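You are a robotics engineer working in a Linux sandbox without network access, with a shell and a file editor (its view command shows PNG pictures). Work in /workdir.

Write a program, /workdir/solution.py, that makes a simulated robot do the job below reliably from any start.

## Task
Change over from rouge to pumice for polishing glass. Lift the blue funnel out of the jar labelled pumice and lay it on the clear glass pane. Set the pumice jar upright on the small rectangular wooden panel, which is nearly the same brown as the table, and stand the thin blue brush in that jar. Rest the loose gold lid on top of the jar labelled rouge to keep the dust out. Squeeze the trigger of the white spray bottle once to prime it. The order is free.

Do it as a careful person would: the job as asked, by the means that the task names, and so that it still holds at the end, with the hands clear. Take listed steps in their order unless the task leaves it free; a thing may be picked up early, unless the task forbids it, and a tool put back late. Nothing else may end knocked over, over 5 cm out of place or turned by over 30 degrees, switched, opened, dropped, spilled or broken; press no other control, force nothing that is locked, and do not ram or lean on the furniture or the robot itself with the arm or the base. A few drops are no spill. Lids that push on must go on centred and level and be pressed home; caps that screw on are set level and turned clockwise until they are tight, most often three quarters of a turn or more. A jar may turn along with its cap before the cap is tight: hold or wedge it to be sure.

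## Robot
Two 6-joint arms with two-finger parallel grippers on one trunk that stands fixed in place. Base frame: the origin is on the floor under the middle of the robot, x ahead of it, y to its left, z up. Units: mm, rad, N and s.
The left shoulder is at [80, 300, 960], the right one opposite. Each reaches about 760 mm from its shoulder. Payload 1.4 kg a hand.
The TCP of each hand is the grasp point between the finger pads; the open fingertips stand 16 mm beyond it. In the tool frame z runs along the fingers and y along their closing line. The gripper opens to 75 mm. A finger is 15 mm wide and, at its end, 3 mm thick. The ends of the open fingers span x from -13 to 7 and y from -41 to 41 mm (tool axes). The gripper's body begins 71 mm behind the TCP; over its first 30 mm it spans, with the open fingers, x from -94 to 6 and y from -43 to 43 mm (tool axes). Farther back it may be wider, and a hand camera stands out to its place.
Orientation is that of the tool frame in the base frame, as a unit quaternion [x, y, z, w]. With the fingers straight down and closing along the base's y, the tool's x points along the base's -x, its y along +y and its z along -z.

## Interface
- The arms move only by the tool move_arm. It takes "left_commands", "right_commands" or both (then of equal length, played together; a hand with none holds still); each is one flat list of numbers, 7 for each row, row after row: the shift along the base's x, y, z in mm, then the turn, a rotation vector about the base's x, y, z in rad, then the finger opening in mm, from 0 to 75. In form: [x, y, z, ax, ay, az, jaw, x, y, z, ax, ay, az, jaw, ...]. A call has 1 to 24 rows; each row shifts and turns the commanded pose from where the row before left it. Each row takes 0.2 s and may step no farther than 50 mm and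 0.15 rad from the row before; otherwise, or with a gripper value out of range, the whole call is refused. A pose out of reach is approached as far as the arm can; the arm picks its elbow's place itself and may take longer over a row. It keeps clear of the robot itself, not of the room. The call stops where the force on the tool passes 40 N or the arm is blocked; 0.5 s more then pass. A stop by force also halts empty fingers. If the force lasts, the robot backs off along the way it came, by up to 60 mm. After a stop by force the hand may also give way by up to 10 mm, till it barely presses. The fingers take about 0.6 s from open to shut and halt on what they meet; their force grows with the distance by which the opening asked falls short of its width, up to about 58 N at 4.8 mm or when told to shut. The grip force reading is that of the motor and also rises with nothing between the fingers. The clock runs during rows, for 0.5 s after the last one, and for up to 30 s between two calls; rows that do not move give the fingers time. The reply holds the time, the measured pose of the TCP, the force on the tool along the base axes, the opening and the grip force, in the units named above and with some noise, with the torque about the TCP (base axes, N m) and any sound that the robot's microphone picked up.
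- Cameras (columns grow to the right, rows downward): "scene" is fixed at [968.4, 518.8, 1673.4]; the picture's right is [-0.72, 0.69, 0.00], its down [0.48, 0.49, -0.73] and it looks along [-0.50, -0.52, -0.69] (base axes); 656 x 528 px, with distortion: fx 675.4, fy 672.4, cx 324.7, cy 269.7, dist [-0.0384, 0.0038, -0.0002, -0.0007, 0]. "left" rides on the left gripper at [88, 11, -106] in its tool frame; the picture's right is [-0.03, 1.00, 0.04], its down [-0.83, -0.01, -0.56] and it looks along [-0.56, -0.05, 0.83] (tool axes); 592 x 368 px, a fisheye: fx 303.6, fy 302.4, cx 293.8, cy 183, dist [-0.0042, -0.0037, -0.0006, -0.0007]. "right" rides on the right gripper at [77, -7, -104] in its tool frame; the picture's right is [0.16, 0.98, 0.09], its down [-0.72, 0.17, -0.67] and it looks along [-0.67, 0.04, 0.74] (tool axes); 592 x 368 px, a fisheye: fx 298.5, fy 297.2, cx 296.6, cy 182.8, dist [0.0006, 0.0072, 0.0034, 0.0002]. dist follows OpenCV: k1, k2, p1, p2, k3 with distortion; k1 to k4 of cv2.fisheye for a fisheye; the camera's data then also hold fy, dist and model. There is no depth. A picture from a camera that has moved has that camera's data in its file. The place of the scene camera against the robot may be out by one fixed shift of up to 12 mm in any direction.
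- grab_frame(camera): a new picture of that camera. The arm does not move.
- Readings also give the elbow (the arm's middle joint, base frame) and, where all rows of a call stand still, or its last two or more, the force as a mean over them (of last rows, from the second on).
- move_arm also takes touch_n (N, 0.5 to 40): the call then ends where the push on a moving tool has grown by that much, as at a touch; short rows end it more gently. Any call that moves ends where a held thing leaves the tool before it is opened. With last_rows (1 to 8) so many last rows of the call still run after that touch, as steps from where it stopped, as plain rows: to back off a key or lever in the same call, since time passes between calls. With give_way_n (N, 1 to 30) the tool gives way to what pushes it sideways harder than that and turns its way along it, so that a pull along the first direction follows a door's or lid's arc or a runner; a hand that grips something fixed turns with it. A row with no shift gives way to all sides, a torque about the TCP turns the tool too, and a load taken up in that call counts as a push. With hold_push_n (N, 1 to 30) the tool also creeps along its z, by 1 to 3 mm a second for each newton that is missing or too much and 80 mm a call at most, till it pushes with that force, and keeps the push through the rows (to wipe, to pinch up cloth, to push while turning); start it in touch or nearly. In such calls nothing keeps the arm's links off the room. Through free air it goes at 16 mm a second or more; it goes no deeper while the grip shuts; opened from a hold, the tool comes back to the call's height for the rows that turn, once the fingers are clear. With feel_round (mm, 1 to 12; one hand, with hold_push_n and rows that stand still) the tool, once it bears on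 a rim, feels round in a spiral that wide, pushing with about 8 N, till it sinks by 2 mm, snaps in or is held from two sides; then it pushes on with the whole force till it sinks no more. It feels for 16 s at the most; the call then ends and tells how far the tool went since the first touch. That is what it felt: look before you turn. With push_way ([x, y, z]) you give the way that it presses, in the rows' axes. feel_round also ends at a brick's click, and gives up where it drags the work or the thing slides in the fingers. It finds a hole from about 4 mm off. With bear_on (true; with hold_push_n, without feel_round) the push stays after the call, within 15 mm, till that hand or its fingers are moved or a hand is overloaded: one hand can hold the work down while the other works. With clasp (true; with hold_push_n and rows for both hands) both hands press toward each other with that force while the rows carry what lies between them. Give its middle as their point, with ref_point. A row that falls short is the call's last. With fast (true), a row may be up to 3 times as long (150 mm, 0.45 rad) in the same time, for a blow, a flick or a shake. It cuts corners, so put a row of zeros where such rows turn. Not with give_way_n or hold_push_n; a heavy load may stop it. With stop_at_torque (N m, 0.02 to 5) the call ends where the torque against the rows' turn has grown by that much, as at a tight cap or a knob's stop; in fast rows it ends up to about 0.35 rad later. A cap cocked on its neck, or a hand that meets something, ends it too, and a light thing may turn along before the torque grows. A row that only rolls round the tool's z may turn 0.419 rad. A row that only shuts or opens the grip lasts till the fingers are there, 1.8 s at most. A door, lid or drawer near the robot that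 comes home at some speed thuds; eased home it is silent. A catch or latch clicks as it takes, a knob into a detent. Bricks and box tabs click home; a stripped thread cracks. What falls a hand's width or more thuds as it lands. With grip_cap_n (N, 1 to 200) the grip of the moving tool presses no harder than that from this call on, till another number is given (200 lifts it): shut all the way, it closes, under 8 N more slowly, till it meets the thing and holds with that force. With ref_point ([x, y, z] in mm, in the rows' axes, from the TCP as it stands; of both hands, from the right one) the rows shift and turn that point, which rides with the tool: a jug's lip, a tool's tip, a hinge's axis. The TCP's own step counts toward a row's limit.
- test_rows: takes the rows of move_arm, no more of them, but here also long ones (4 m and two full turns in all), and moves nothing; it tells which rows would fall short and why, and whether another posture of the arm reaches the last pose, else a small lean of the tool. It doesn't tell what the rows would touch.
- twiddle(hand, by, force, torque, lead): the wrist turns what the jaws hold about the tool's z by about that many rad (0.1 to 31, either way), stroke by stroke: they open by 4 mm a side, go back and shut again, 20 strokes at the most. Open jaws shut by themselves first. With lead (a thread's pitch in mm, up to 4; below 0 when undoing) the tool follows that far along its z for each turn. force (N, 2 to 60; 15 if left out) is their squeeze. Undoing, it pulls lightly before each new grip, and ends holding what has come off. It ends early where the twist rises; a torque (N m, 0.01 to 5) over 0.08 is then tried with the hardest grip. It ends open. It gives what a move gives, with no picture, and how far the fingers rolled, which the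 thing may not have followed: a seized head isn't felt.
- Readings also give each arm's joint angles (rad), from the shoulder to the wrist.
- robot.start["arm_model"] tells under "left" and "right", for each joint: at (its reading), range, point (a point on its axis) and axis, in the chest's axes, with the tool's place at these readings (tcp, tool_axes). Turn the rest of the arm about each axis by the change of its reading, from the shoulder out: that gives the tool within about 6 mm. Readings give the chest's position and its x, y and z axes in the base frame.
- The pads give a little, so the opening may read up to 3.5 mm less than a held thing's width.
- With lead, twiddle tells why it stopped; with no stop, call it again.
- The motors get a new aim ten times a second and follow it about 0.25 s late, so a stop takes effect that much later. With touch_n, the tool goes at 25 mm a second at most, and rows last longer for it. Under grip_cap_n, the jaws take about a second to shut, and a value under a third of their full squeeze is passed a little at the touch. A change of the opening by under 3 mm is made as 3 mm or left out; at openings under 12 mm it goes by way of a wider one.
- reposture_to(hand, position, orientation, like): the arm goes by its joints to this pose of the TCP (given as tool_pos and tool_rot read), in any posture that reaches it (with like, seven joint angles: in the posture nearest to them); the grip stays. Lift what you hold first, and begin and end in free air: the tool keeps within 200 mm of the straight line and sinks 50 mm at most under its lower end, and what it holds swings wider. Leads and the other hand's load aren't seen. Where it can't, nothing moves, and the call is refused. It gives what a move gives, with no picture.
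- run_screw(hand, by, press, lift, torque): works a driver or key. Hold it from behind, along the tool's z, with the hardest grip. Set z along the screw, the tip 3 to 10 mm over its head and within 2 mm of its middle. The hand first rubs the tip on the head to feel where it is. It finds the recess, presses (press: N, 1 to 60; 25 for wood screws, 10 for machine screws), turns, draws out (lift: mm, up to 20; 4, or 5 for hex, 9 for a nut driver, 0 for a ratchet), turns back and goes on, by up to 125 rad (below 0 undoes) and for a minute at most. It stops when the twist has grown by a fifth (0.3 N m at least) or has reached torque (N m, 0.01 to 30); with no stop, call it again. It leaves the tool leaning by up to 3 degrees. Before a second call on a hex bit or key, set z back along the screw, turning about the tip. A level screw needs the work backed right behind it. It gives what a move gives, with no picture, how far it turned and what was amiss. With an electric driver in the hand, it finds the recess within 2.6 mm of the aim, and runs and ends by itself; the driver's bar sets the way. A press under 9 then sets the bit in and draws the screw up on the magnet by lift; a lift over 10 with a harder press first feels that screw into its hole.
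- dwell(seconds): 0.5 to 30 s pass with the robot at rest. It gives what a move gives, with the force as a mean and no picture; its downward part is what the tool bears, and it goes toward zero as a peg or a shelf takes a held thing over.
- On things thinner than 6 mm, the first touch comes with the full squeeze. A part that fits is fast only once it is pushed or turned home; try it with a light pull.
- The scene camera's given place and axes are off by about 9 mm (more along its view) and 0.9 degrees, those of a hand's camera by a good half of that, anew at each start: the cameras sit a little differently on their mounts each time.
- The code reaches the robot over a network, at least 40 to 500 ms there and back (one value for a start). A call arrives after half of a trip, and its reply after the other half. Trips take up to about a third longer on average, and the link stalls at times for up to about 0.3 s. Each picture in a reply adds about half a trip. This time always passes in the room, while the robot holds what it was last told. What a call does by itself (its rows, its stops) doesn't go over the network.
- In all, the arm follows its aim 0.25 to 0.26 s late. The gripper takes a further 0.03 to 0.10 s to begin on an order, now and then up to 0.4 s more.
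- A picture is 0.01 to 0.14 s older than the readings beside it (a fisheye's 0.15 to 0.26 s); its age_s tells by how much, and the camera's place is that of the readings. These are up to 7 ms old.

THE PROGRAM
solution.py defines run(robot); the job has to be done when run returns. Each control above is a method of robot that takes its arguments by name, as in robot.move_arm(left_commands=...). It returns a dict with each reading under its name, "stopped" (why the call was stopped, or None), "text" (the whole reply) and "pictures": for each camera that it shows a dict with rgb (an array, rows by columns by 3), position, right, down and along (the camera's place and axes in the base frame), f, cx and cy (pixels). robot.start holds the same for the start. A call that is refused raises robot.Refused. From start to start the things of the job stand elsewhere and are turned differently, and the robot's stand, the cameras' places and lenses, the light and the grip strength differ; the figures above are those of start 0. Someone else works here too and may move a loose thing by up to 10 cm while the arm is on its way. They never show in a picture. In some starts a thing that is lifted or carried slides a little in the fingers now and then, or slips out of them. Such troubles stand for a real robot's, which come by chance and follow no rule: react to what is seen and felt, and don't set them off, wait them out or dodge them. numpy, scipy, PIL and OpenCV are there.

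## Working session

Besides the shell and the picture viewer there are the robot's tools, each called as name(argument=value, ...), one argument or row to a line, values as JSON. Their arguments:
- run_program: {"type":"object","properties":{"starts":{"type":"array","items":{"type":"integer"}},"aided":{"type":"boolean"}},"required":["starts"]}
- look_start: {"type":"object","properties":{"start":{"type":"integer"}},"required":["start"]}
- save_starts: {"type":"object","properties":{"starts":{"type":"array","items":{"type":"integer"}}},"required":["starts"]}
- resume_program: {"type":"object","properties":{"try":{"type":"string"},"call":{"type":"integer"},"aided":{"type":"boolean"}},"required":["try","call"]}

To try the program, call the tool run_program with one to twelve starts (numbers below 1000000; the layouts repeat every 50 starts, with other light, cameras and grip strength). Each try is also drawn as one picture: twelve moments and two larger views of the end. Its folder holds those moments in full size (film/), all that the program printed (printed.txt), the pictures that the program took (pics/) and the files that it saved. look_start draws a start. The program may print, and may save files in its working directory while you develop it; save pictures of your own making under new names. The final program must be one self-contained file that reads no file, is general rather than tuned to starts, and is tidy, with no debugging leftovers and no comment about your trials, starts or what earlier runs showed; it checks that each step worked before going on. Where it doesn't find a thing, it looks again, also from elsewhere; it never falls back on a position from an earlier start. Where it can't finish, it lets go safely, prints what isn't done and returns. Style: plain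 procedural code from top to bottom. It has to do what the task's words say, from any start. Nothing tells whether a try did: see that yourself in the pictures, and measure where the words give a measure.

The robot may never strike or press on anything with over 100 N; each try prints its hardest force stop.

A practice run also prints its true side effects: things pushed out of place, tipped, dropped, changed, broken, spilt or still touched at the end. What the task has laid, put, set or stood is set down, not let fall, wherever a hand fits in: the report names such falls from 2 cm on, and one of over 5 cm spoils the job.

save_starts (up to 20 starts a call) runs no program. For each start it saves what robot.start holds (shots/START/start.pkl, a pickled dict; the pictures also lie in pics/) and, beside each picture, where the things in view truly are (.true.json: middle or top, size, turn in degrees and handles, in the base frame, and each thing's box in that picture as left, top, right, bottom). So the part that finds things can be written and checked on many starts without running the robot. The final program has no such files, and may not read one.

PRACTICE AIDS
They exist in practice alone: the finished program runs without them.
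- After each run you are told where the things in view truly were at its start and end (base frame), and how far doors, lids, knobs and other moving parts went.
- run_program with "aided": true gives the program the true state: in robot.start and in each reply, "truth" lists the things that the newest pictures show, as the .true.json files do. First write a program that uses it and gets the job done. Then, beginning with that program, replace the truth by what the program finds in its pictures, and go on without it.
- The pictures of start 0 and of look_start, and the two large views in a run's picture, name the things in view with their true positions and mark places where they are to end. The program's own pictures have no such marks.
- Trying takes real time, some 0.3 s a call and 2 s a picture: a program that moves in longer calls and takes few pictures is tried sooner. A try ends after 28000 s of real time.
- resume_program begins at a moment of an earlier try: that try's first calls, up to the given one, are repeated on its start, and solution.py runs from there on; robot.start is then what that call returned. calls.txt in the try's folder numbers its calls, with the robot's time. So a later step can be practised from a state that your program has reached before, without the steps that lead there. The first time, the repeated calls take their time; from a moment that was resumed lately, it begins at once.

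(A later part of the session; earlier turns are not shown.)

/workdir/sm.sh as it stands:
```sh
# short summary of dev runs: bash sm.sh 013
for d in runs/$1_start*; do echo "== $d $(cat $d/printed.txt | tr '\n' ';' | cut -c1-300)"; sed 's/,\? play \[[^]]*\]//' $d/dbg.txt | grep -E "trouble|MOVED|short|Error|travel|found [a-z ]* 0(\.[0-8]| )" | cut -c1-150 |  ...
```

run_program(
  starts=[28,78,23,26,15,106],
  aided=true,
)

```text
start 28: the program ran to its end; ended at 425 s after 241 calls; force stops 0; side effects: none; picture: runs/021_start28/film.png
truly, at the start (base frame, mm): spray bottle trigger middle [584.0, -344.0, 1114.0], turned to -0.0 degrees (shut 0.0, open 20.0); funnel middle [595.0, -140.0, 977.0], turned -93.0 degrees; spare glass pane middle [732.0, -39.0, 891.0], turned 100.0 degrees; jar of pumice middle [596.0, -130.0, 928.0], turned -93.0 degrees; spare floor panel middle [704.0, 137.0, 894.0], turned 158.0 degrees; art brush middle [486.0, -22.0, 894.0], turned -106.0 degrees; lid middle [446.0, -400.0, 896.0], turned -46.0 degrees; jar of rouge middle [433.0, -205.0, 928.0], turned -39.0 degrees; open tin of wax middle [548.0, 433.0, 899.0], turned -93.0 degrees; spares drawer middle [627.0, 279.0, 750.0], slid to 0.0 (shut 0.0, open 330.0); cloth drawer middle [596.0, -260.0, 750.0], slid to 0.0 (shut 0.0, open 330.0); spray bottle middle [612.0, -367.0, 1024.0], turned -41.0 degrees; brass title plate middle [753.0, 342.0, 891.0], turned -96.0 degrees; fifty-two millimetre spare pulley middle [787.0, 495.0, 901.0], turned -87.0 degrees; rubber stamp middle [708.0, -491.0, 928.0], turned -139.0 degrees
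truly, at the end (base frame, mm): spray bottle trigger middle [582.0, -343.0, 1114.0], turned to -0.0 degrees (shut 0.0, open 20.0); funnel middle [725.0, -45.0, 956.0], turned -141.0 degrees; spare glass pane middle [732.0, -39.0, 891.0], turned 100.0 degrees; jar of pumice middle [710.0, 134.0, 938.0], turned -3.0 degrees; spare floor panel middle [704.0, 136.0, 894.0], turned 158.0 degrees; art brush middle [733.0, 124.0, 1005.0], turned 158.0 degrees; lid middle [432.0, -205.0, 966.0], turned -17.0 degrees; jar of rouge middle [432.0, -205.0, 928.0], turned -39.0 degrees; open tin of wax middle [548.0, 433.0, 899.0], turned -93.0 degrees; spray bottle middle [610.0, -367.0, 1024.0], turned -40.0 degrees
truly, parts that move: spray bottle trigger turns from 0 (shut) to 20 (open) degrees: -0 at the start, -0 to 20 on the way, -0 at the end; spares drawer slides from 0 (shut) to 330 (open) mm: 0 at the start, 0 to 0 on the way, 0 at the end; cloth drawer slides from 0 (shut) to 330 (open) mm: 0 at the start, 0 to 0 on the way, 0 at the end; stop button slides from 0 (shut) to 4 (open) mm: -0 at the start, -0 to -0 on the way, -0 at the end; start button slides from 0 (shut) to 4 (open) mm: -0 at the start, -0 to -0 on the way, -0 at the end; speed dial turns from 0 (shut) to 90 (open) degrees: 0 at the start, 0 to 0 on the way, 0 at the end; zero button slides from 0 (shut) to 4 (open) mm: -0 at the start, -0 to -0 on the way, -0 at the end; mains switch turns from 0 (shut) to 48 (open) degrees: 48 at the start, 48 to 48 on the way, 48 at the end

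start 78: the program ran to its end; ended at 457 s after 262 calls; force stops 0; side effects: none; picture: runs/021_start78/film.png
truly, at the start (base frame, mm): spray bottle trigger middle [584.0, -344.0, 1114.0], turned to -0.0 degrees (shut 0.0, open 20.0); funnel middle [595.0, -140.0, 977.0], turned -93.0 degrees; spare glass pane middle [732.0, -39.0, 891.0], turned 100.0 degrees; jar of pumice middle [596.0, -130.0, 928.0], turned -93.0 degrees; spare floor panel middle [704.0, 137.0, 894.0], turned 158.0 degrees; art brush middle [486.0, -22.0, 894.0], turned -106.0 degrees; lid middle [446.0, -400.0, 896.0], turned -46.0 degrees; jar of rouge middle [433.0, -205.0, 928.0], turned -39.0 degrees; open tin of wax middle [548.0, 433.0, 899.0], turned -93.0 degrees; spares drawer middle [627.0, 279.0, 750.0], slid to 0.0 (shut 0.0, open 330.0); cloth drawer middle [596.0, -260.0, 750.0], slid to 0.0 (shut 0.0, open 330.0); spray bottle middle [612.0, -367.0, 1024.0], turned -41.0 degrees; brass title plate middle [753.0, 342.0, 891.0], turned -96.0 degrees; fifty-two millimetre spare pulley middle [787.0, 495.0, 901.0], turned -87.0 degrees; rubber stamp middle [708.0, -491.0, 928.0], turned -139.0 degrees
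truly, at the end (base frame, mm): spray bottle trigger middle [582.0, -344.0, 1114.0], turned to -0.0 degrees (shut 0.0, open 20.0); funnel middle [737.0, -47.0, 956.0], turned -75.0 degrees; spare glass pane middle [732.0, -39.0, 891.0], turned 100.0 degrees; jar of pumice middle [710.0, 135.0, 938.0], turned -60.0 degrees; spare floor panel middle [704.0, 136.0, 894.0], turned 158.0 degrees; art brush middle [686.0, 142.0, 1004.0], turned -13.0 degrees; lid middle [433.0, -206.0, 966.0], turned -17.0 degrees; jar of rouge middle [433.0, -206.0, 928.0], turned -39.0 degrees; open tin of wax middle [548.0, 433.0, 899.0], turned -93.0 degrees; spray bottle middle [610.0, -367.0, 1024.0], turned -40.0 degrees
truly, parts that move: spray bottle trigger turns from 0 (shut) to 20 (open) degrees: -0 at the start, -0 to 20 on the way, -0 at the end; spares drawer slides from 0 (shut) to 330 (open) mm: 0 at the start, 0 to 0 on the way, 0 at the end; cloth drawer slides from 0 (shut) to 330 (open) mm: 0 at the start, 0 to 0 on the way, 0 at the end; stop button slides from 0 (shut) to 4 (open) mm: -0 at the start, -0 to -0 on the way, -0 at the end; start button slides from 0 (shut) to 4 (open) mm: -0 at the start, -0 to -0 on the way, -0 at the end; speed dial turns from 0 (shut) to 90 (open) degrees: 0 at the start, 0 to 0 on the way, 0 at the end; zero button slides from 0 (shut) to 4 (open) mm: -0 at the start, -0 to -0 on the way, -0 at the end; mains switch turns from 0 (shut) to 48 (open) degrees: 48 at the start, 48 to 48 on the way, 48 at the end
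no hand can take the pumice jar to the panel
no hand can take the pumice jar to the panel

start 23: the program ran to its end; ended at 331 s after 245 calls; force stops 0; side effects: none; picture: runs/021_start23/film.png
truly, at the start (base frame, mm): spray bottle trigger middle [510.0, -169.0, 1107.0], turned to -0.0 degrees (shut 0.0, open 20.0); funnel middle [571.0, 88.0, 970.0], turned -93.0 degrees; spare glass pane middle [757.0, 168.0, 884.0], turned -112.0 degrees; jar of pumice middle [571.0, 98.0, 921.0], turned -93.0 degrees; spare floor panel middle [589.0, 384.0, 887.0], turned -15.0 degrees; art brush middle [556.0, 227.0, 887.0], turned -41.0 degrees; lid middle [435.0, -161.0, 889.0], turned -95.0 degrees; jar of rouge middle [443.0, -73.0, 921.0], turned -102.0 degrees; spray bottle middle [531.0, -199.0, 1017.0], turned -55.0 degrees; rubber stamp middle [619.0, -242.0, 921.0], turned -97.0 degrees; spares drawer middle [603.0, 507.0, 743.0], slid to 0.0 (shut 0.0, open 330.0); cloth drawer middle [571.0, -32.0, 743.0], slid to 0.0 (shut 0.0, open 330.0); open tin of wax middle [524.0, 662.0, 892.0], turned -93.0 degrees; index card middle [732.0, -372.0, 883.0], turned -93.0 degrees
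truly, at the end (base frame, mm): spray bottle trigger middle [508.0, -169.0, 1107.0], turned to -0.0 degrees (shut 0.0, open 20.0); funnel middle [762.0, 157.0, 949.0], turned -83.0 degrees; spare glass pane middle [757.0, 168.0, 884.0], turned -112.0 degrees; jar of pumice middle [595.0, 386.0, 931.0], turned -63.0 degrees; spare floor panel middle [589.0, 384.0, 887.0], turned -15.0 degrees; art brush middle [621.0, 389.0, 998.0], turned 9.0 degrees; lid middle [442.0, -73.0, 959.0], turned -86.0 degrees; jar of rouge middle [442.0, -73.0, 921.0], turned -102.0 degrees; spray bottle middle [530.0, -199.0, 1017.0], turned -54.0 degrees; open tin of wax middle [524.0, 662.0, 892.0], turned -93.0 degrees
truly, parts that move: spray bottle trigger turns from 0 (shut) to 20 (open) degrees: -0 at the start, -0 to 20 on the way, -0 at the end; spares drawer slides from 0 (shut) to 330 (open) mm: 0 at the start, 0 to 0 on the way, 0 at the end; cloth drawer slides from 0 (shut) to 330 (open) mm: 0 at the start, 0 to 0 on the way, 0 at the end; model lamp switch turns from 0 (shut) to 48 (open) degrees: 48 at the start, 48 to 48 on the way, 48 at the end; zero button slides from 0 (shut) to 4 (open) mm: -0 at the start, -0 to -0 on the way, -0 at the end; speed dial turns from 0 (shut) to 90 (open) degrees: 0 at the start, 0 to 0 on the way, 0 at the end; stop button slides from 0 (shut) to 4 (open) mm: -0 at the start, -0 to -0 on the way, -0 at the end; start button slides from 0 (shut) to 4 (open) mm: -0 at the start, -0 to -0 on the way, -0 at the end

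start 26: the program ran to its end; ended at 310 s after 222 calls; force stops 0; side effects: none; picture: runs/021_start26/film.png
truly, at the start (base frame, mm): spray bottle trigger middle [586.0, -47.0, 1114.0], turned to -0.0 degrees (shut 0.0, open 20.0); funnel middle [567.0, 124.0, 977.0], turned -83.0 degrees; spare glass pane middle [717.0, 184.0, 891.0], turned -179.0 degrees; jar of pumice middle [566.0, 134.0, 928.0], turned -83.0 degrees; spare floor panel middle [597.0, 375.0, 894.0], turned 102.0 degrees; art brush middle [423.0, 290.0, 893.0], turned -116.0 degrees; lid middle [487.0, -149.0, 896.0], turned -36.0 degrees; jar of rouge middle [478.0, -13.0, 928.0], turned 110.0 degrees; rubber stamp middle [656.0, -249.0, 928.0], turned -45.0 degrees; spares drawer middle [525.0, 542.0, 750.0], slid to 0.0 (shut 0.0, open 330.0); spray bottle middle [588.0, -84.0, 1023.0], turned -88.0 degrees; open tin of wax middle [420.0, 680.0, 899.0], turned -83.0 degrees; cloth drawer middle [589.0, 5.0, 750.0], slid to 0.0 (shut 0.0, open 330.0)
truly, at the end (base frame, mm): spray bottle trigger middle [587.0, -45.0, 1114.0], turned to -0.0 degrees (shut 0.0, open 20.0); funnel middle [722.0, 173.0, 956.0], turned -75.0 degrees; spare glass pane middle [717.0, 184.0, 891.0], turned -179.0 degrees; jar of pumice middle [600.0, 376.0, 938.0], turned -57.0 degrees; spare floor panel middle [597.0, 375.0, 894.0], turned 102.0 degrees; art brush middle [625.0, 378.0, 1004.0], turned -177.0 degrees; lid middle [473.0, -17.0, 966.0], turned -20.0 degrees; jar of rouge middle [473.0, -17.0, 928.0], turned 111.0 degrees; open tin of wax middle [420.0, 680.0, 899.0], turned -83.0 degrees
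truly, parts that move: spray bottle trigger turns from 0 (shut) to 20 (open) degrees: -0 at the start, -0 to 20 on the way, -0 at the end; spares drawer slides from 0 (shut) to 330 (open) mm: 0 at the start, 0 to 0 on the way, 0 at the end; cloth drawer slides from 0 (shut) to 330 (open) mm: 0 at the start, 0 to 0 on the way, 0 at the end; stop button slides from 0 (shut) to 4 (open) mm: -0 at the start, -0 to -0 on the way, -0 at the end; speed dial turns from 0 (shut) to 90 (open) degrees: 0 at the start, 0 to 0 on the way, 0 at the end; zero button slides from 0 (shut) to 4 (open) mm: -0 at the start, -0 to -0 on the way, -0 at the end; start button slides from 0 (shut) to 4 (open) mm: -0 at the start, -0 to -0 on the way, -0 at the end; mains switch turns from 0 (shut) to 48 (open) degrees: 48 at the start, 48 to 48 on the way, 48 at the end

start 15: the program ran to its end; ended at 302 s after 209 calls; force stops 0; side effects: none; picture: runs/021_start15/film.png
truly, at the start (base frame, mm): spray bottle trigger middle [489.0, -87.0, 1096.0], turned to -0.0 degrees (shut 0.0, open 20.0); funnel middle [552.0, 135.0, 960.0], turned -89.0 degrees; spare glass pane middle [741.0, 166.0, 874.0], turned 72.0 degrees; jar of pumice middle [552.0, 145.0, 910.0], turned -89.0 degrees; spare floor panel middle [547.0, 427.0, 876.0], turned -93.0 degrees; art brush middle [489.0, 248.0, 876.0], turned 10.0 degrees; lid middle [428.0, -131.0, 879.0], turned -72.0 degrees; jar of rouge middle [392.0, 59.0, 910.0], turned -22.0 degrees; spray bottle middle [518.0, -109.0, 1006.0], turned -37.0 degrees; rubber stamp middle [647.0, -204.0, 910.0], turned -133.0 degrees; spares drawer middle [552.0, 555.0, 732.0], slid to 0.0 (shut 0.0, open 330.0); cloth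 drawer middle [563.0, 15.0, 732.0], slid to 0.0 (shut 0.0, open 330.0); open tin of wax middle [461.0, 703.0, 881.0], turned -89.0 degrees; index card middle [750.0, -312.0, 873.0], turned -89.0 degrees
truly, at the end (base frame, mm): spray bottle trigger middle [486.0, -86.0, 1097.0], turned to -0.0 degrees (shut 0.0, open 20.0); funnel middle [743.0, 154.0, 939.0], turned -83.0 degrees; spare glass pane middle [741.0, 166.0, 874.0], turned 72.0 degrees; jar of pumice middle [552.0, 430.0, 920.0], turned -57.0 degrees; spare floor panel middle [547.0, 427.0, 876.0], turned -93.0 degrees; art brush middle [577.0, 438.0, 987.0], turned 16.0 degrees; lid middle [389.0, 55.0, 948.0], turned -50.0 degrees; jar of rouge middle [389.0, 55.0, 910.0], turned -22.0 degrees; open tin of wax middle [461.0, 703.0, 881.0], turned -89.0 degrees; spray bottle middle [516.0, -108.0, 1006.0], turned -37.0 degrees
truly, parts that move: spray bottle trigger turns from 0 (shut) to 20 (open) degrees: -0 at the start, -0 to 20 on the way, -0 at the end; spares drawer slides from 0 (shut) to 330 (open) mm: 0 at the start, 0 to 0 on the way, 0 at the end; cloth drawer slides from 0 (shut) to 330 (open) mm: 0 at the start, 0 to 0 on the way, 0 at the end; model lamp switch turns from 0 (shut) to 48 (open) degrees: 48 at the start, 48 to 48 on the way, 48 at the end; speed dial turns from 0 (shut) to 90 (open) degrees: 0 at the start, 0 to 0 on the way, 0 at the end; zero button slides from 0 (shut) to 4 (open) mm: -0 at the start, -0 to -0 on the way, -0 at the end; stop button slides from 0 (shut) to 4 (open) mm: -0 at the start, -0 to -0 on the way, -0 at the end; start button slides from 0 (shut) to 4 (open) mm: -0 at the start, -0 to -0 on the way, -0 at the end

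start 106: the program ran to its end; ended at 404 s after 253 calls; force stops 0; side effects: none; picture: runs/021_start106/film.png
truly, at the start (base frame, mm): spray bottle trigger middle [658.0, -291.0, 1108.0], turned to -0.0 degrees (shut 0.0, open 20.0); funnel middle [591.0, -4.0, 971.0], turned -94.0 degrees; spare glass pane middle [744.0, -45.0, 885.0], turned -178.0 degrees; jar of pumice middle [592.0, 6.0, 921.0], turned -94.0 degrees; spare floor panel middle [644.0, 185.0, 887.0], turned -166.0 degrees; art brush middle [506.0, 77.0, 887.0], turned 73.0 degrees; lid middle [441.0, -270.0, 890.0], turned -115.0 degrees; jar of rouge middle [579.0, -148.0, 921.0], turned 50.0 degrees; spares drawer middle [629.0, 414.0, 744.0], slid to 0.0 (shut 0.0, open 330.0); open tin of wax middle [553.0, 570.0, 892.0], turned -94.0 degrees; spray bottle middle [629.0, -314.0, 1017.0], turned -142.0 degrees; rubber stamp middle [641.0, -424.0, 921.0], turned -106.0 degrees; cloth drawer middle [590.0, -125.0, 744.0], slid to 0.0 (shut 0.0, open 330.0); brass title plate middle [756.0, 475.0, 885.0], turned -97.0 degrees; paint brush middle [810.0, 270.0, 891.0], turned -96.0 degrees
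truly, at the end (base frame, mm): spray bottle trigger middle [660.0, -290.0, 1108.0], turned to -0.0 degrees (shut 0.0, open 20.0); funnel middle [743.0, -56.0, 950.0], turned -108.0 degrees; spare glass pane middle [744.0, -45.0, 885.0], turned -178.0 degrees; jar of pumice middle [648.0, 184.0, 931.0], turned -76.0 degrees; spare floor panel middle [644.0, 185.0, 887.0], turned -166.0 degrees; art brush middle [673.0, 178.0, 998.0], turned 167.0 degrees; lid middle [578.0, -149.0, 959.0], turned -104.0 degrees; jar of rouge middle [578.0, -149.0, 921.0], turned 50.0 degrees; open tin of wax middle [553.0, 570.0, 892.0], turned -94.0 degrees; spray bottle middle [631.0, -312.0, 1017.0], turned -142.0 degrees
truly, parts that move: spray bottle trigger turns from 0 (shut) to 20 (open) degrees: -0 at the start, -0 to 20 on the way, -0 at the end; spares drawer slides from 0 (shut) to 330 (open) mm: 0 at the start, 0 to 0 on the way, 0 at the end; cloth drawer slides from 0 (shut) to 330 (open) mm: 0 at the start, 0 to 0 on the way, 0 at the end; zero button slides from 0 (shut) to 4 (open) mm: -0 at the start, -0 to -0 on the way, -0 at the end; model lamp switch turns from 0 (shut) to 48 (open) degrees: 48 at the start, 48 to 48 on the way, 48 at the end; speed dial turns from 0 (shut) to 90 (open) degrees: 0 at the start, 0 to 0 on the way, 0 at the end; stop button slides from 0 (shut) to 4 (open) mm: -0 at the start, -0 to -0 on the way, -0 at the end; start button slides from 0 (shut) to 4 (open) mm: -0 at the start, -0 to -0 on the way, -0 at the end
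```

```bash
cd /workdir && bash sm.sh 021 | grep -vE "BRUSH.* 11[0-9]\.[0-9]\] MOVED"; grep -h "grip pum" runs/021_start?8/dbg.txt
```

```text
== runs/021_start106 
      saw FUNNEL 0.10 [589.0 17.2 26.9] MOVED 0.25
lid 0.96; bottle 51.10; funnel 1.26; pumice -1.62; brush 1.67; cpu 145.16; ease 30
== runs/021_start15 
      saw LID 0.35 [5.5 0.14 16.6], ROUGE JAR 0.29 [391.1 61.9 0.10] MOVED 0.41
lid 2.46; bottle 49.90; funnel -0.28; pumice -0.78; brush -0.88; cpu 130.20; ease 20
== runs/021_start23 
lid 1.63; bottle 52.20; funnel 2.06; pumice 1.40; brush -0.53; cpu 136.97; ease 30
== runs/021_start26 
      saw FUNNEL 0.10 [563.5 133.7 25.5] MOVED 0.27
lid 0.53; bottle 51.70; funnel 0.41; pumice 0.40; brush 1.72; cpu 136.42; ease 24
== runs/021_start28 
lid 0.32; bottle 52.30; funnel 0.49; pumice 0.53; brush 1.36; cpu 161.98; ease 12
== runs/021_start78 no hand can take the pumice jar to the panel;no hand can take the pumice jar to the panel;
156 trouble no hand can take the pumice jar to the panel
156 trouble no hand can take the pumice jar to the panel
      saw BRUSH -0.12 [520.7 -80.8 4.7] MOVED 0.47
lid 0.94; bottle 52.40; funnel -1.22; pumice -0.23; brush -1.47; cpu 235.64; ease 15
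115 grip pumice jar 4.08 right [0.21 0.59 1.2 0.55 0.43 -0.33] [-29.9 209.2 0.00 0.00 0.00 0.34]
145 grip pumice jar 3.53 left [-0.20 0.92 0.63 1.2 -0.95 1.1]
125 grip pumice jar 3.26 right [0.39 0.59 1.2 0.55 -0.36 0.42] [-31.0 127.0 0.00 0.00 -0.00 0.22]
156 grip pumice jar inf
156 grip pumice jar inf
161 grip pumice jar 2.04 left [-0.53 0.61 1.3 0.26 -0.01 -0.00]
```

```bash
cd /workdir && ls && wc -l src/*.py && cat build.sh && cat src/f_job.py
```

```text
armerr.py
armerr2.py
bl.py
bl2.py
build.sh
cam.py
chi.py
data.py
dead.py
dead2.py
dev.py
dev009.py
dev017.py
eb.py
eb2.py
ed.py
ex1.py
ex2.py
ex3.py
ex4.py
ex_common.py
fing.py
fitfinger.py
fitshape.py
geoms.pkl
kin.py
lag.py
lj.py
loadlog.py
mem.py
mont.py
mounts.pkl
off.py
ov.py
pics
plan.py
pnp.py
poses.pkl
raw.py
replay.py
runs
shape.pkl
shots
sm.sh
solution.py
src
start0
sv.sh
svr.py
t3.py
t4.py
t5.py
t6.py
tr.py
truebelief.pkl
tt.py
tv.py
tv2.py
v
vis0.py
  120 src/a_base.py
  108 src/b_shapes.py
  415 src/c_vision.py
  195 src/d_motion.py
   97 src/e_look.py
  532 src/f_job.py
   62 src/z_dev.py
   14 src/zz_fault.py
 1543 total
cd /workdir
if [ "$1" = dev ]; then cat src/[a-f]_*.py src/z_dev.py > solution.py; cp solution.py dev.py
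else cat src/[a-f]_*.py | grep -v '^ *DEBUG(' > solution.py; fi
python3 -c "import ast;ast.parse(open('solution.py').read())"; wc -l solution.py
# ---------------------------------------------------------------- picking and placing
# opening and width: the fingers' gap before and in the grip; force: of the grip; standoff: where the hand looks from;
# lift: how far the thing is raised; goal: what it goes on or in; seat: its height there; hover: its height over the
# seat before it is lowered; aim: how well it has to be centred there; off: how far aside, how high and how
# slanted its lower end may come to rest.

JOBS = {
    'lid': SimpleNamespace(opening=75, width=46, force=20, standoff=50, lift=45,
                           goal='rouge jar', seat=69, hover=30, aim=2.5, off=(25, 12, 0.13)),
    'funnel': SimpleNamespace(opening=60, width=15, force=25, standoff=55, lift=66,
                              goal='pane', seat=5, hover=16, aim=4, off=(52, 12, 0.2)),
    'pumice jar': SimpleNamespace(opening=75, width=55, force=35, standoff=80, lift=32,
                                  goal='panel', seat=10, hover=22, aim=3, off=(28, 6, 0.12)),
    'brush': SimpleNamespace(opening=40, width=8, force=30, standoff=50, lift=50,
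                             goal='pumice jar', seat=5, hover=90, aim=2, off=(40, 25, 0.6)),
}
TURNS = (0, -0.2, 0.2, -0.45, 0.45, -0.75, 0.75, -1.1, 1.1)
LYING_PITCHES = (0, -0.2, 0.2, 0.3, 0.4, -0.55, 0.55, -0.7, 0.7, -0.9, 0.9, 1.05)
# Where along its axis a lying thing may be gripped, and the step by which the grip may be turned about that axis.
LYING_GRIPS = {'brush': ((0, -45, 45), 0.2), 'funnel': ((100, 86), 0.3), 'pumice jar': ((40, 28), 0.27)}
BRUSH_HALF = 112
LID_DEPTH = 9


def cost_of(option):
    return option[0]


def backed(tool, distance):
    return tool @ pose(-distance * UP)


def tips_at(height, tool):
    """The tool pose raised or lowered till its fingertips are at a height."""
    return pose((height - carry(tool, [(6, 0, 16), (-5, 0, 16)])[:, 2].min()) * UP) @ tool


def is_lying(w, name):
    return abs(where(w, name)[2, 2]) < 0.6


def lying_grips(w, name):
    """Tool poses that grip a thing on its side from above, each with a cost."""
    place, (spots, step) = where(w, name), LYING_GRIPS[name]
    axis = unit(place[:3, 2] * [1, 1, 0])
    for way, spot, pitch, tilt in product((1, -1), spots, LYING_PITCHES, (0, -1, 1, -2, 2)):
        tool = pose(carry(place, spot * UP), tilt * step * axis) @ tool_at((0, 0, 0), bearing(-way * axis), pitch)
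        tool = tips_at(tool[2, 3] - 4.7, backed(tool, 11)) if name == 'brush' else backed(tool, 5 + 7 * abs(tilt))
        yield 0.5 * (way < 0) + abs(spot - spots[0]) / 60 + abs(pitch) + 0.7 * tilt ** 2, tool


def standing_grips(w, hand, name):
    """Tool poses that grip an upright thing, each with a cost."""
    place = where(w, name)
    outward = bearing(place[:3, 3] - w.arms[hand].base)
    if name == 'lid':
        for turn, pitch in product(TURNS, (0.1, 0.25, 0.4, 0.55, 0.7, 0.8)):
            tool = tool_at(place[:3, 3] + 7 * UP, outward + turn, pitch)
            yield 0.5 * abs(turn) + 0.5 * abs(pitch - 0.4), tips_at(place[2, 3], backed(tool, 9))
    elif name == 'funnel':
        for turn, pitch in product(TURNS, (0.8, 1, 1.15, 1.3, 1.4, 1.5, 1.6)):
            tool = tool_at(carry(place, 107 * UP), outward + turn, pitch)
            yield 0.5 * abs(turn) + 0.5 * abs(pitch - 1.15), backed(tool, 2)
    elif name == 'pumice jar':
        for turn, pitch in product(TURNS, (0.4, 0.55, 0.7, 0.85, 1, 1.1)):
            yield 0.5 * abs(turn) + 0.5 * abs(pitch - 0.7), tool_at(carry(place, 44 * UP), outward + turn, pitch)


def foot(name, place):
    """The frame at a thing's lower end, with z pointing up along it."""
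    if name != 'brush':
        return place
    return place @ pose(turn=(0, np.pi * (place[2, 2] < 0), 0)) @ pose(-BRUSH_HALF * UP)


def drops(w, hand, name, hold):
    """Pairs of tool poses, over the goal and at it, for a thing that lies so in the tool's frame, each with a cost."""
    job = JOBS[name]
    seat = where(w, job.goal)[:3, 3] + job.seat * UP
    outward = bearing(seat - w.arms[hand].base)
    short = {'funnel': (0, 8, 16, 24, 32, 42), 'pumice jar': (0, 6, 12, 18)}.get(name, (0,))
    leans = (0.2, 0.1, 0, -0.15, -0.3) if name == 'brush' else (0, -0.07, -0.14, 0.07)
    lean_cost = 6 if name in ('brush', 'funnel') else 25
    for turn, nearer, lean in product(TURNS, short, leans):
        ahead = pose(turn=(outward + turn) * UP)[:3, 0]
        axis = np.cos(lean) * UP + np.sin(lean) * ahead
        tool = tool_at(seat, outward + turn, 1.2)
        own_axis = foot(name, tool @ hold)[:3, 2]
        tool = pose(turn=unit(np.cross(own_axis, axis)) * np.arccos(np.clip(own_axis @ axis, -1, 1))) @ tool
        end = seat - ahead * (nearer + (name == 'brush') * 70 * np.tan(lean)) + (name == 'funnel') * 58 * abs(lean) * UP
        tool = pose(end - foot(name, tool @ hold)[:3, 3]) @ tool
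        cost = 0.5 * abs(turn) + (nearer / 16) ** 2 + lean_cost * abs(lean - leans[0])
        yield cost, [pose(job.hover * axis) @ tool, tool]


def best_drop(w, hand, name, hold, trees, least=np.inf):
    best, load = None, carry(hold, SHAPES[name].cloud[::4])
    for cost, poses in sorted(drops(w, hand, name, hold), key=cost_of):
        if cost < least:
            cost += awkwardness(w, hand, poses, JOBS[name].width + 20, trees, load)
        if cost < least:
            best, least = poses, cost
    return least, best


def grip_cost(w, hand, name, tool, trees):
    job = JOBS[name]
    poses = [tool, pose(job.lift * UP) @ tool, backed(tool, job.standoff), backed(tool, job.standoff / 2)]
    return awkwardness(w, hand, poses, job.opening, trees, load_of(w, hand))


def grip_options(w, hand, name):
    """The grips with which a hand can take a thing, each with its cost, the best first."""
    trees = surroundings(w, hand, (name, *FLAT))
    grips = lying_grips(w, name) if is_lying(w, name) else standing_grips(w, hand, name)
    options = [(cost + grip_cost(w, hand, name, tool, trees), tool) for cost, tool in grips]
    return sorted((option for option in options if cost_of(option) < np.inf), key=cost_of)


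def best_grip(w, name):
    """The cost, the hand and the grip that serve best both to take a thing and to put it on its goal."""
    best = np.inf, None, None
    for hand in HANDS:
        w.known.discard(name)
        trees = surroundings(w, hand, (JOBS[name].goal, *FLAT))
        w.known.add(name)
        for cost, tool in grip_options(w, hand, name):
            if cost < best[0]:
                more, poses = best_drop(w, hand, name, np.linalg.inv(tool) @ where(w, name), trees, best[0] - cost)
                if poses:
                    best = cost + more, hand, tool
    return best


def spare_moves(w, hand, name):
    """Level moves by which a hand may take a thing to a bare part of the table between the others."""
    clouds = {other: carry(where(w, other), SHAPES[other].cloud) for other in w.known}
    own, base, lying = clouds.pop(name)[::4], w.arms[hand].base, is_lying(w, name)
    others, ground = cKDTree(np.concatenate(list(clouds.values()))[:, :2]), Delaunay(w.ground)
    for x, y in product(range(320, 600, 35), range(-560, 600, 40)):
        if any(300 < length(arm.base[:2] - (x, y)) < (480 if lying else 620) for arm in w.arms.values()):
            swing = bearing((x, y, 0) - base) - bearing(own.mean(0) - base)
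            for turn in np.arange(12) * np.pi / 6 if lying else [swing]:
                move = pose((x, y, 0), turn * UP) @ pose(own.mean(0) * [-1, -1, 0])
                points = carry(move, own)[:, :2]
                if ground.find_simplex((points + (x, y)) / 2).min() >= 0 and others.query(points)[0].min() > 20:
                    yield move


def best_relay(w, name):
    """The cost, the hand, the grip and the move that lay a thing where it can be taken to its goal."""
    belief, relays, plans = w.belief, [], []
    for hand in HANDS:
        trees, options = surroundings(w, hand, (name, *FLAT)), grip_options(w, hand, name)[:8]
        relays += [min(((cost + grip_cost(w, hand, name, move @ tool, trees), hand, tool, move)
                        for cost, tool in options), key=cost_of) for move in spare_moves(w, hand, name) if options]
    for cost, hand, tool, move in sorted(relays, key=cost_of):
        if cost < np.inf and len(plans) < 8:
            w.belief = believe(belief, name, move @ own_place(belief[0], name), [0] * 6)
            cost += 1 + cost_of(best_grip(w, name))
            w.belief = belief
            if cost < np.inf:
                plans.append((cost, hand, tool, move))
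    return min(plans, key=cost_of, default=(np.inf, None, None, None))


def plan_pick(w, name):
    """Gives the hand, the grip and, where no one grip takes a thing to its goal, the move that has to come first."""
    w.ground += [point for other in w.known for point in carry(where(w, other), SHAPES[other].cloud[::10])[:, :2]]
    plan = *best_grip(w, name), None
    if cost_of(plan) > (3 if is_lying(w, name) else 6):
        plan = min(plan, best_relay(w, name), key=cost_of)
    DEBUG('grip', name, plan[1:], plan[0])
    if cost_of(plan) == np.inf:
        raise RuntimeError(f'no hand can take the {name} to the {JOBS[name].goal}')
    return plan[1:]


def riding(tool, before, now):
    """The tool pose shifted as far as the thing that it is meant for has shifted at that point."""
    return pose(carry(now @ np.linalg.inv(before), tool[:3, 3]) - tool[:3, 3]) @ tool


def close_in(w, hand, name, tool, standoff, opening):
    """Brings the open fingers round a thing, looking on the way. Gives the tool pose, or None if the thing has moved."""
    planned = where(w, name)
    make_way_for(w, hand)
    go_near(w, hand, backed(tool, standoff), opening)
    if not still_there(w, hand, name, 12) or length(difference(planned, where(w, name))[3:]) > 0.1:
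        return None
    glide(w, hand, backed(riding(tool, planned, where(w, name)), 0.6 * standoff), 2, 4)
    if not still_there(w, hand, name, 5):
        glide(w, hand, backed(tool, standoff), 8, 8)
        return None
    return riding(tool, planned, where(w, name))


def pick(w, name):
    job = JOBS[name]
    for _ in range(5):
        hand, tool, w.relay = plan_pick(w, name)
        tool = close_in(w, hand, name, tool, job.standoff, job.opening)
        if tool is not None:
            break
    else:
        raise RuntimeError(f'the {name} does not stay in one place')
    w.way_out[hand] = backed(tool, job.standoff)
    if name in ('lid', 'brush'):
        lower(w, hand, tool, -2 if name == 'lid' else 1)
    else:
        glide(w, hand, tool, 1.5, 2.5)
    follow(w, hand, [], 0, still=3, grip_cap_n=job.force)
    DEBUG('shut', name, w.gaps[hand])
    if abs(w.gaps[hand] - job.width) > 5:
        raise RuntimeError(f'the fingers missed the {name}')
    place, tool = where(w, name), where(w, hand)
    hold = np.linalg.inv(tool) @ place
    hold[1, 3] -= carry(hold, np.linalg.inv(hold)[2, 3] * UP)[1]
    w.belief = believe(w.belief, name, hold, [2, 1.5, 2, 0.03, 0.03, 0.03])
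    w.held[name], w.taken_at[name] = hand, tool
    w.handled.add(name)
    if name == 'funnel' and 'pumice jar' not in w.known:
        w.belief = believe(w.belief, 'pumice jar', pose([*place[:2, 3], 0]), [4, 4, 0.3, 0.003, 0.003, 0])
        w.known.add('pumice jar')
    w.way_out[hand] = pose(job.lift * UP) @ tool
    withdraw(w, hand)


def has_slipped(w, name):
    return abs(w.gaps[w.held[name]] - JOBS[name].width) > 5


def check_hold(w, name):
    if has_slipped(w, name):
        raise RuntimeError(f'the {name} slipped in the fingers')


def line_up(w, name):
    """Brings the held thing over its goal, with both in view. Gives the tool pose at which it is seated."""
    job, hand = JOBS[name], w.held[name]
    for looks in range(8):
        trees = surroundings(w, hand, (job.goal, *FLAT))
        poses = best_drop(w, hand, name, own_place(w.belief[0], name), trees)[1]
        if poses is None:
            raise RuntimeError(f'the {hand} hand does not reach the {job.goal}')
        error = difference(where(w, hand), poses[0])
        DEBUG('line up', name, error)
        if looks and length(error[:2]) < 1.5 * job.aim + 0.2 * looks and length(error[3:]) < 0.1:
            glide(w, hand, poses[0], job.aim, 6)
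            return poses
        if length(error[:2]) > 15 or length(error[3:]) > 0.1:
            higher = pose(12 * UP) @ poses[0]
            go_near(w, hand, higher if within_reach(w.arms[hand], joints_for(w, hand, higher)) else poses[0])
        else:
            glide(w, hand, poses[0], job.aim, 3)
        check_hold(w, name)
        still_there(w, hand, job.goal, enough=0.02 if name == 'lid' else -0.07)
        if name != 'lid':
            update(w, [camera for camera in ('scene', *HANDS) if camera != hand], [job.goal])
    raise RuntimeError(f'the {name} does not line up with the {job.goal}')


def let_go(w, name):
    """Opens the fingers and takes them off a thing: backward, or more upward where other things stand behind."""
    hand, job = w.held[name], JOBS[name]
    w.belief = believe(w.belief, name, pose(-table_height(w) * UP) @ where(w, name), [2, 2, 2, 0.08, 0.08, 0.03])
    del w.held[name]
    follow(w, hand, [], min(job.width + 25, 75), still=3)
    tool, trees, ways = where(w, hand), surroundings(w, hand, (name, job.goal, *FLAT)), []
    for back, up in ((1, 10), (0.8, 30), (0.5, 50), (0.1, 60)):
        poses = [backed(pose(part * up * UP) @ tool, part * back * job.standoff) for part in (0.33, 0.67, 1)]
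        ways.append((awkwardness(w, hand, poses, w.gaps[hand], trees, load_of(w, hand)) - 0.3 * back, poses[-1]))
    w.way_out[hand] = min(ways, key=cost_of)[1]
    withdraw(w, hand)


def withdraw(w, hand):
    """Takes a hand that is close to something straight out again."""
    if hand in w.way_out:
        glide(w, hand, w.way_out.pop(hand), 8, 5)


def ease_lid_on(w, hand):
    """Sinks the lid in short steps, centring it by sight before each. Gives the height that is left to its seat.

    Where the lid lands on the rim, it is slid to and fro under a light push till it drops over the neck.
    """
    sweep, free_lag = 0, lag(w, hand)[2]
    for step in range(70):
        loosen(w, 'rouge jar', [0.3, 0.3])
        if update(w, [hand])['rouge jar'] < GONE:
            raise RuntimeError('the rouge jar is gone')
        check_hold(w, 'lid')
        offset = (0.9 - 3.2 * np.sin(sweep)) * unit(np.cross(where(w, hand)[:3, 1], UP))
        error = where(w, 'rouge jar')[:3, 3] + offset + JOBS['lid'].seat * UP - where(w, 'lid')[:3, 3]
        over_rim = -error[2] - LID_DEPTH
        DEBUG('ease', error, sweep)
        if length(error[:2]) > 12:
            raise RuntimeError('the lid is not over the rouge jar')
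        if over_rim < -3:
            return lower(w, hand, pose(error[2] * UP) @ where(w, hand))
        if sweep > 2 * np.pi:
            break
        if over_rim > 3.5:
            free_lag = lag(w, hand)[2]
            sinking = length(error[:2]) < 0.5 + 0.03 * step + 0.25 * max(over_rim - 4, 0)
        else:
            sinking = lag(w, hand)[2] < free_lag + 7
            sweep += 0 if sinking else 0.2
        nudge(w, hand, np.r_[np.clip(0.7 * error[:2], -3, 3), -2.5 * sinking, 0, 0, 0], still=1)
    return -error[2]


def seat_lid(w, hand):
    """Tries a few times to get the lid over the neck. Gives the height that is left to its seat."""
    for _ in range(4):
        withdraw(w, hand)
        w.way_out[hand] = line_up(w, 'lid')[0]
        left = ease_lid_on(w, hand)
        if left < 4:
            break
    return left


def in_place(w, name):
    """Tells whether a thing was last seen standing on or in its goal."""
    job = JOBS[name]
    if name in w.held or not {name, job.goal} <= w.known:
        return False
    base = foot(name, where(w, name))
    offset = base[:3, 3] - where(w, job.goal)[:3, 3] - job.seat * UP
    DEBUG('in place', name, offset, np.arccos(min(base[2, 2], 1)))
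    return length(offset[:2]) < job.off[0] and abs(offset[2]) < job.off[1] and length(base[:2, 2]) < job.off[2]


def put(w, name):
    job, hand = JOBS[name], w.held[name]
    if name == 'lid':
        left = seat_lid(w, hand)
    else:
        w.way_out[hand], seated = line_up(w, name)
        if name == 'brush':
            glide(w, hand, advance(seated, 0.5 * difference(seated, w.way_out[hand])), 3, 8)
        left = lower(w, hand, seated, 0 if name == 'brush' else 3)
    check_hold(w, name)
    DEBUG('seated', name, left)
    if left > 12:
        raise RuntimeError(f'the {name} does not go down')
    let_go(w, name)
    loosen(w, job.goal, [2, 2])
    if name == 'brush':
        travel(w, hand, np.r_[w.joints[hand][0] + 0.65 * HANDS[hand], PARKED[1:]])
        update(w, ['scene', *HANDS], [name])
    else:
        still_there(w, hand, name)
    if not in_place(w, name):
        raise RuntimeError(f'the {name} is not in its place')


def put_back(w, name, move=np.eye(4)):
    """Sets a held thing down where it was taken, or a level move away from there."""
    hand, taken = w.held[name], move @ w.taken_at[name]
    go_near(w, hand, pose(JOBS[name].lift * UP) @ taken)
    check_hold(w, name)
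    lower(w, hand, taken, 0)
    bring_down(w, name)
    let_go(w, name)


def bring_down(w, name):
    """Sinks a held thing onto whatever is under it."""
    hand, lowest = w.held[name], carry(where(w, name), SHAPES[name].cloud)[:, 2].min()
    sink(w, hand, pose((table_height(w) - lowest) * UP) @ where(w, hand), 0)


# ---------------------------------------------------------------- the trigger

def trigger_grip(w):
    """The hand and the level tool pose with one finger before the trigger and the other behind the bottle's collar."""
    place, options = where(w, 'bottle'), []
    for hand in HANDS:
        trees = surroundings(w, hand, ['bottle'])
        for side, turn, pitch in product((1, -1), (0, -0.1, 0.1, -0.2, 0.2), (1.6, 1.7, 1.5, 1.4)):
            heading = bearing(place[:3, 0]) + side * np.pi / 2 + turn
            tool = backed(tool_at(carry(place, (15, 0, 201)), heading, pitch), 7)
            cost = awkwardness(w, hand, [backed(tool, 60), tool], 75, trees, load_of(w, hand))
            options.append((cost + 8 * abs(turn) + 4 * abs(pitch - 1.6), hand, tool))
    cost, hand, tool = min(options, key=cost_of)
    DEBUG('grip', 'bottle', (hand, tool), cost)
    if cost == np.inf:
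        raise RuntimeError('no hand reaches the trigger')
    return hand, tool


def prime(w):
    for _ in range(5):
        hand, tool = trigger_grip(w)
        tool = close_in(w, hand, 'bottle', tool, 60, 75)
        if tool is not None:
            break
    else:
        raise RuntimeError('the bottle does not stay in one place')
    w.way_out[hand] = backed(tool, 60)
    glide(w, hand, backed(tool, 26), 1.5, 1.5)
    glide(w, hand, backed(tool, 10), 1.5, 1.5)
    glide(w, hand, tool, 1.2, 1.5)
    DEBUG('picture', hand)
    follow(w, hand, [], 0, still=6, grip_cap_n=45)
    DEBUG('shut', 'bottle', w.gaps[hand])
    DEBUG('picture', hand)
    w.primed = 41 < w.gaps[hand] < 55.5
    follow(w, hand, [], 75, still=4)
    DEBUG('picture', hand)
    withdraw(w, hand)
    loosen(w, 'bottle', [4, 4, 0, 0, 0, 0.08])
    update(w, [hand], ['bottle'])
    if not w.primed:
        raise RuntimeError('the trigger did not go home')


# ---------------------------------------------------------------- the job

STEPS = {'lid': 'rest the lid on the rouge jar', 'bottle': 'squeeze the trigger', 'funnel': 'lay the funnel on the pane',
         'pumice jar': 'set the pumice jar on the panel', 'brush': 'stand the brush in the pumice jar'}


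def recover(w):
    """After a failed step: notes what has been lost, and gets the hands out from between the things."""
    for name, hand in list(w.held.items()):
        follow(w, hand, [], still=2)
        if has_slipped(w, name):
            if w.gaps[hand] > 5:
                bring_down(w, name)
            w.belief = believe(w.belief, name, pose([*where(w, name)[:2, 3], 0]) @ LOOSE_RESTS[name][0], [0] * 6)
            w.way_out[hand] = backed(pose(30 * UP) @ where(w, hand), 60)
            w.lost.add(name)
            del w.held[name]
    for hand in list(w.way_out):
        if hand not in w.held.values():
            follow(w, hand, [], 75, still=3)
        withdraw(w, hand)


def attempt(w, step, *arguments):
    """Runs a step, and gets clear if it fails. Tells whether it worked."""
    try:
        step(w, *arguments)
        return True
    except (RuntimeError, w.robot.Refused) as trouble:
        print(trouble)
        DEBUG('trouble', trouble)
    if step is not recover:
        attempt(w, recover)
    return False


def find_again(w, name):
    for hand in HANDS:
        park(w, hand)
    search(w, name)
    w.lost.discard(name)


def is_done(w, name):
    return w.primed if name == 'bottle' else name not in w.lost and in_place(w, name)


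def is_ready(w, name):
    """The jar can't be taken under the funnel, and the brush goes in once the jar is on the panel."""
    if name == 'pumice jar':
        return name in w.known and length(difference(where(w, name), where(w, 'funnel'))[:2]) > 50
    return name != 'brush' or is_done(w, 'pumice jar')


def do(w, name):
    for thing in (name, JOBS[name].goal) if name in JOBS else (name,):
        if thing not in w.known - w.lost:
            find_again(w, thing)
    if name == 'bottle':
        prime(w)
    elif not in_place(w, name):
        if name not in w.held:
            pick(w, name)
        if w.relay is None:
            put(w, name)
        else:
            put_back(w, name, w.relay)


def review(w):
    """Takes the hands away and looks whether all that was set down is still in its place."""
    for hand in HANDS:
        park(w, hand)
    for name, support in update(w, ['scene', *HANDS]).items():
        if name in w.handled and support < GONE:
            w.lost.add(name)


def wake(robot):
    start, chest = robot.start, np.array(robot.start['chest position'])
    w = SimpleNamespace(robot=robot, belief=first_belief(chest), joints={}, gaps={}, known=set(), held={}, handled=set(),
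                        lost=set(), ground=[], taken_at={}, way_out={}, relay=None, primed=False, pictures_taken=0,
                        plays={hand: hand + ' play' for hand in HANDS}, openings=dict.fromkeys(HANDS, 75),
                        arms={hand: read_arm(start['arm_model'][hand], chest) for hand in HANDS},
                        aims={hand: read_tool(start, hand) for hand in HANDS},
                        mounts={camera: given_camera(data) for camera, data in start['pictures'].items()})
    for hand in HANDS:
        w.mounts[hand] = np.linalg.inv(w.aims[hand]) @ w.mounts[hand]
    note_readings(w, start)
    DEBUG('wake', w)
    return w


def run(robot):
    w = wake(robot)
    attempt(w, survey)
    for _ in range(3):
        for name in STEPS:
            for _ in range(3):
                if is_ready(w, name) and not is_done(w, name):
                    attempt(w, do, name)
            for last_resort in (put_back, bring_down, let_go):
                if name in w.held:
                    attempt(w, last_resort, name)
        attempt(w, review)
        if all(is_done(w, name) for name in STEPS):
            return
    for name in STEPS:
        if not is_done(w, name):
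            print('Not done:', STEPS[name])
```

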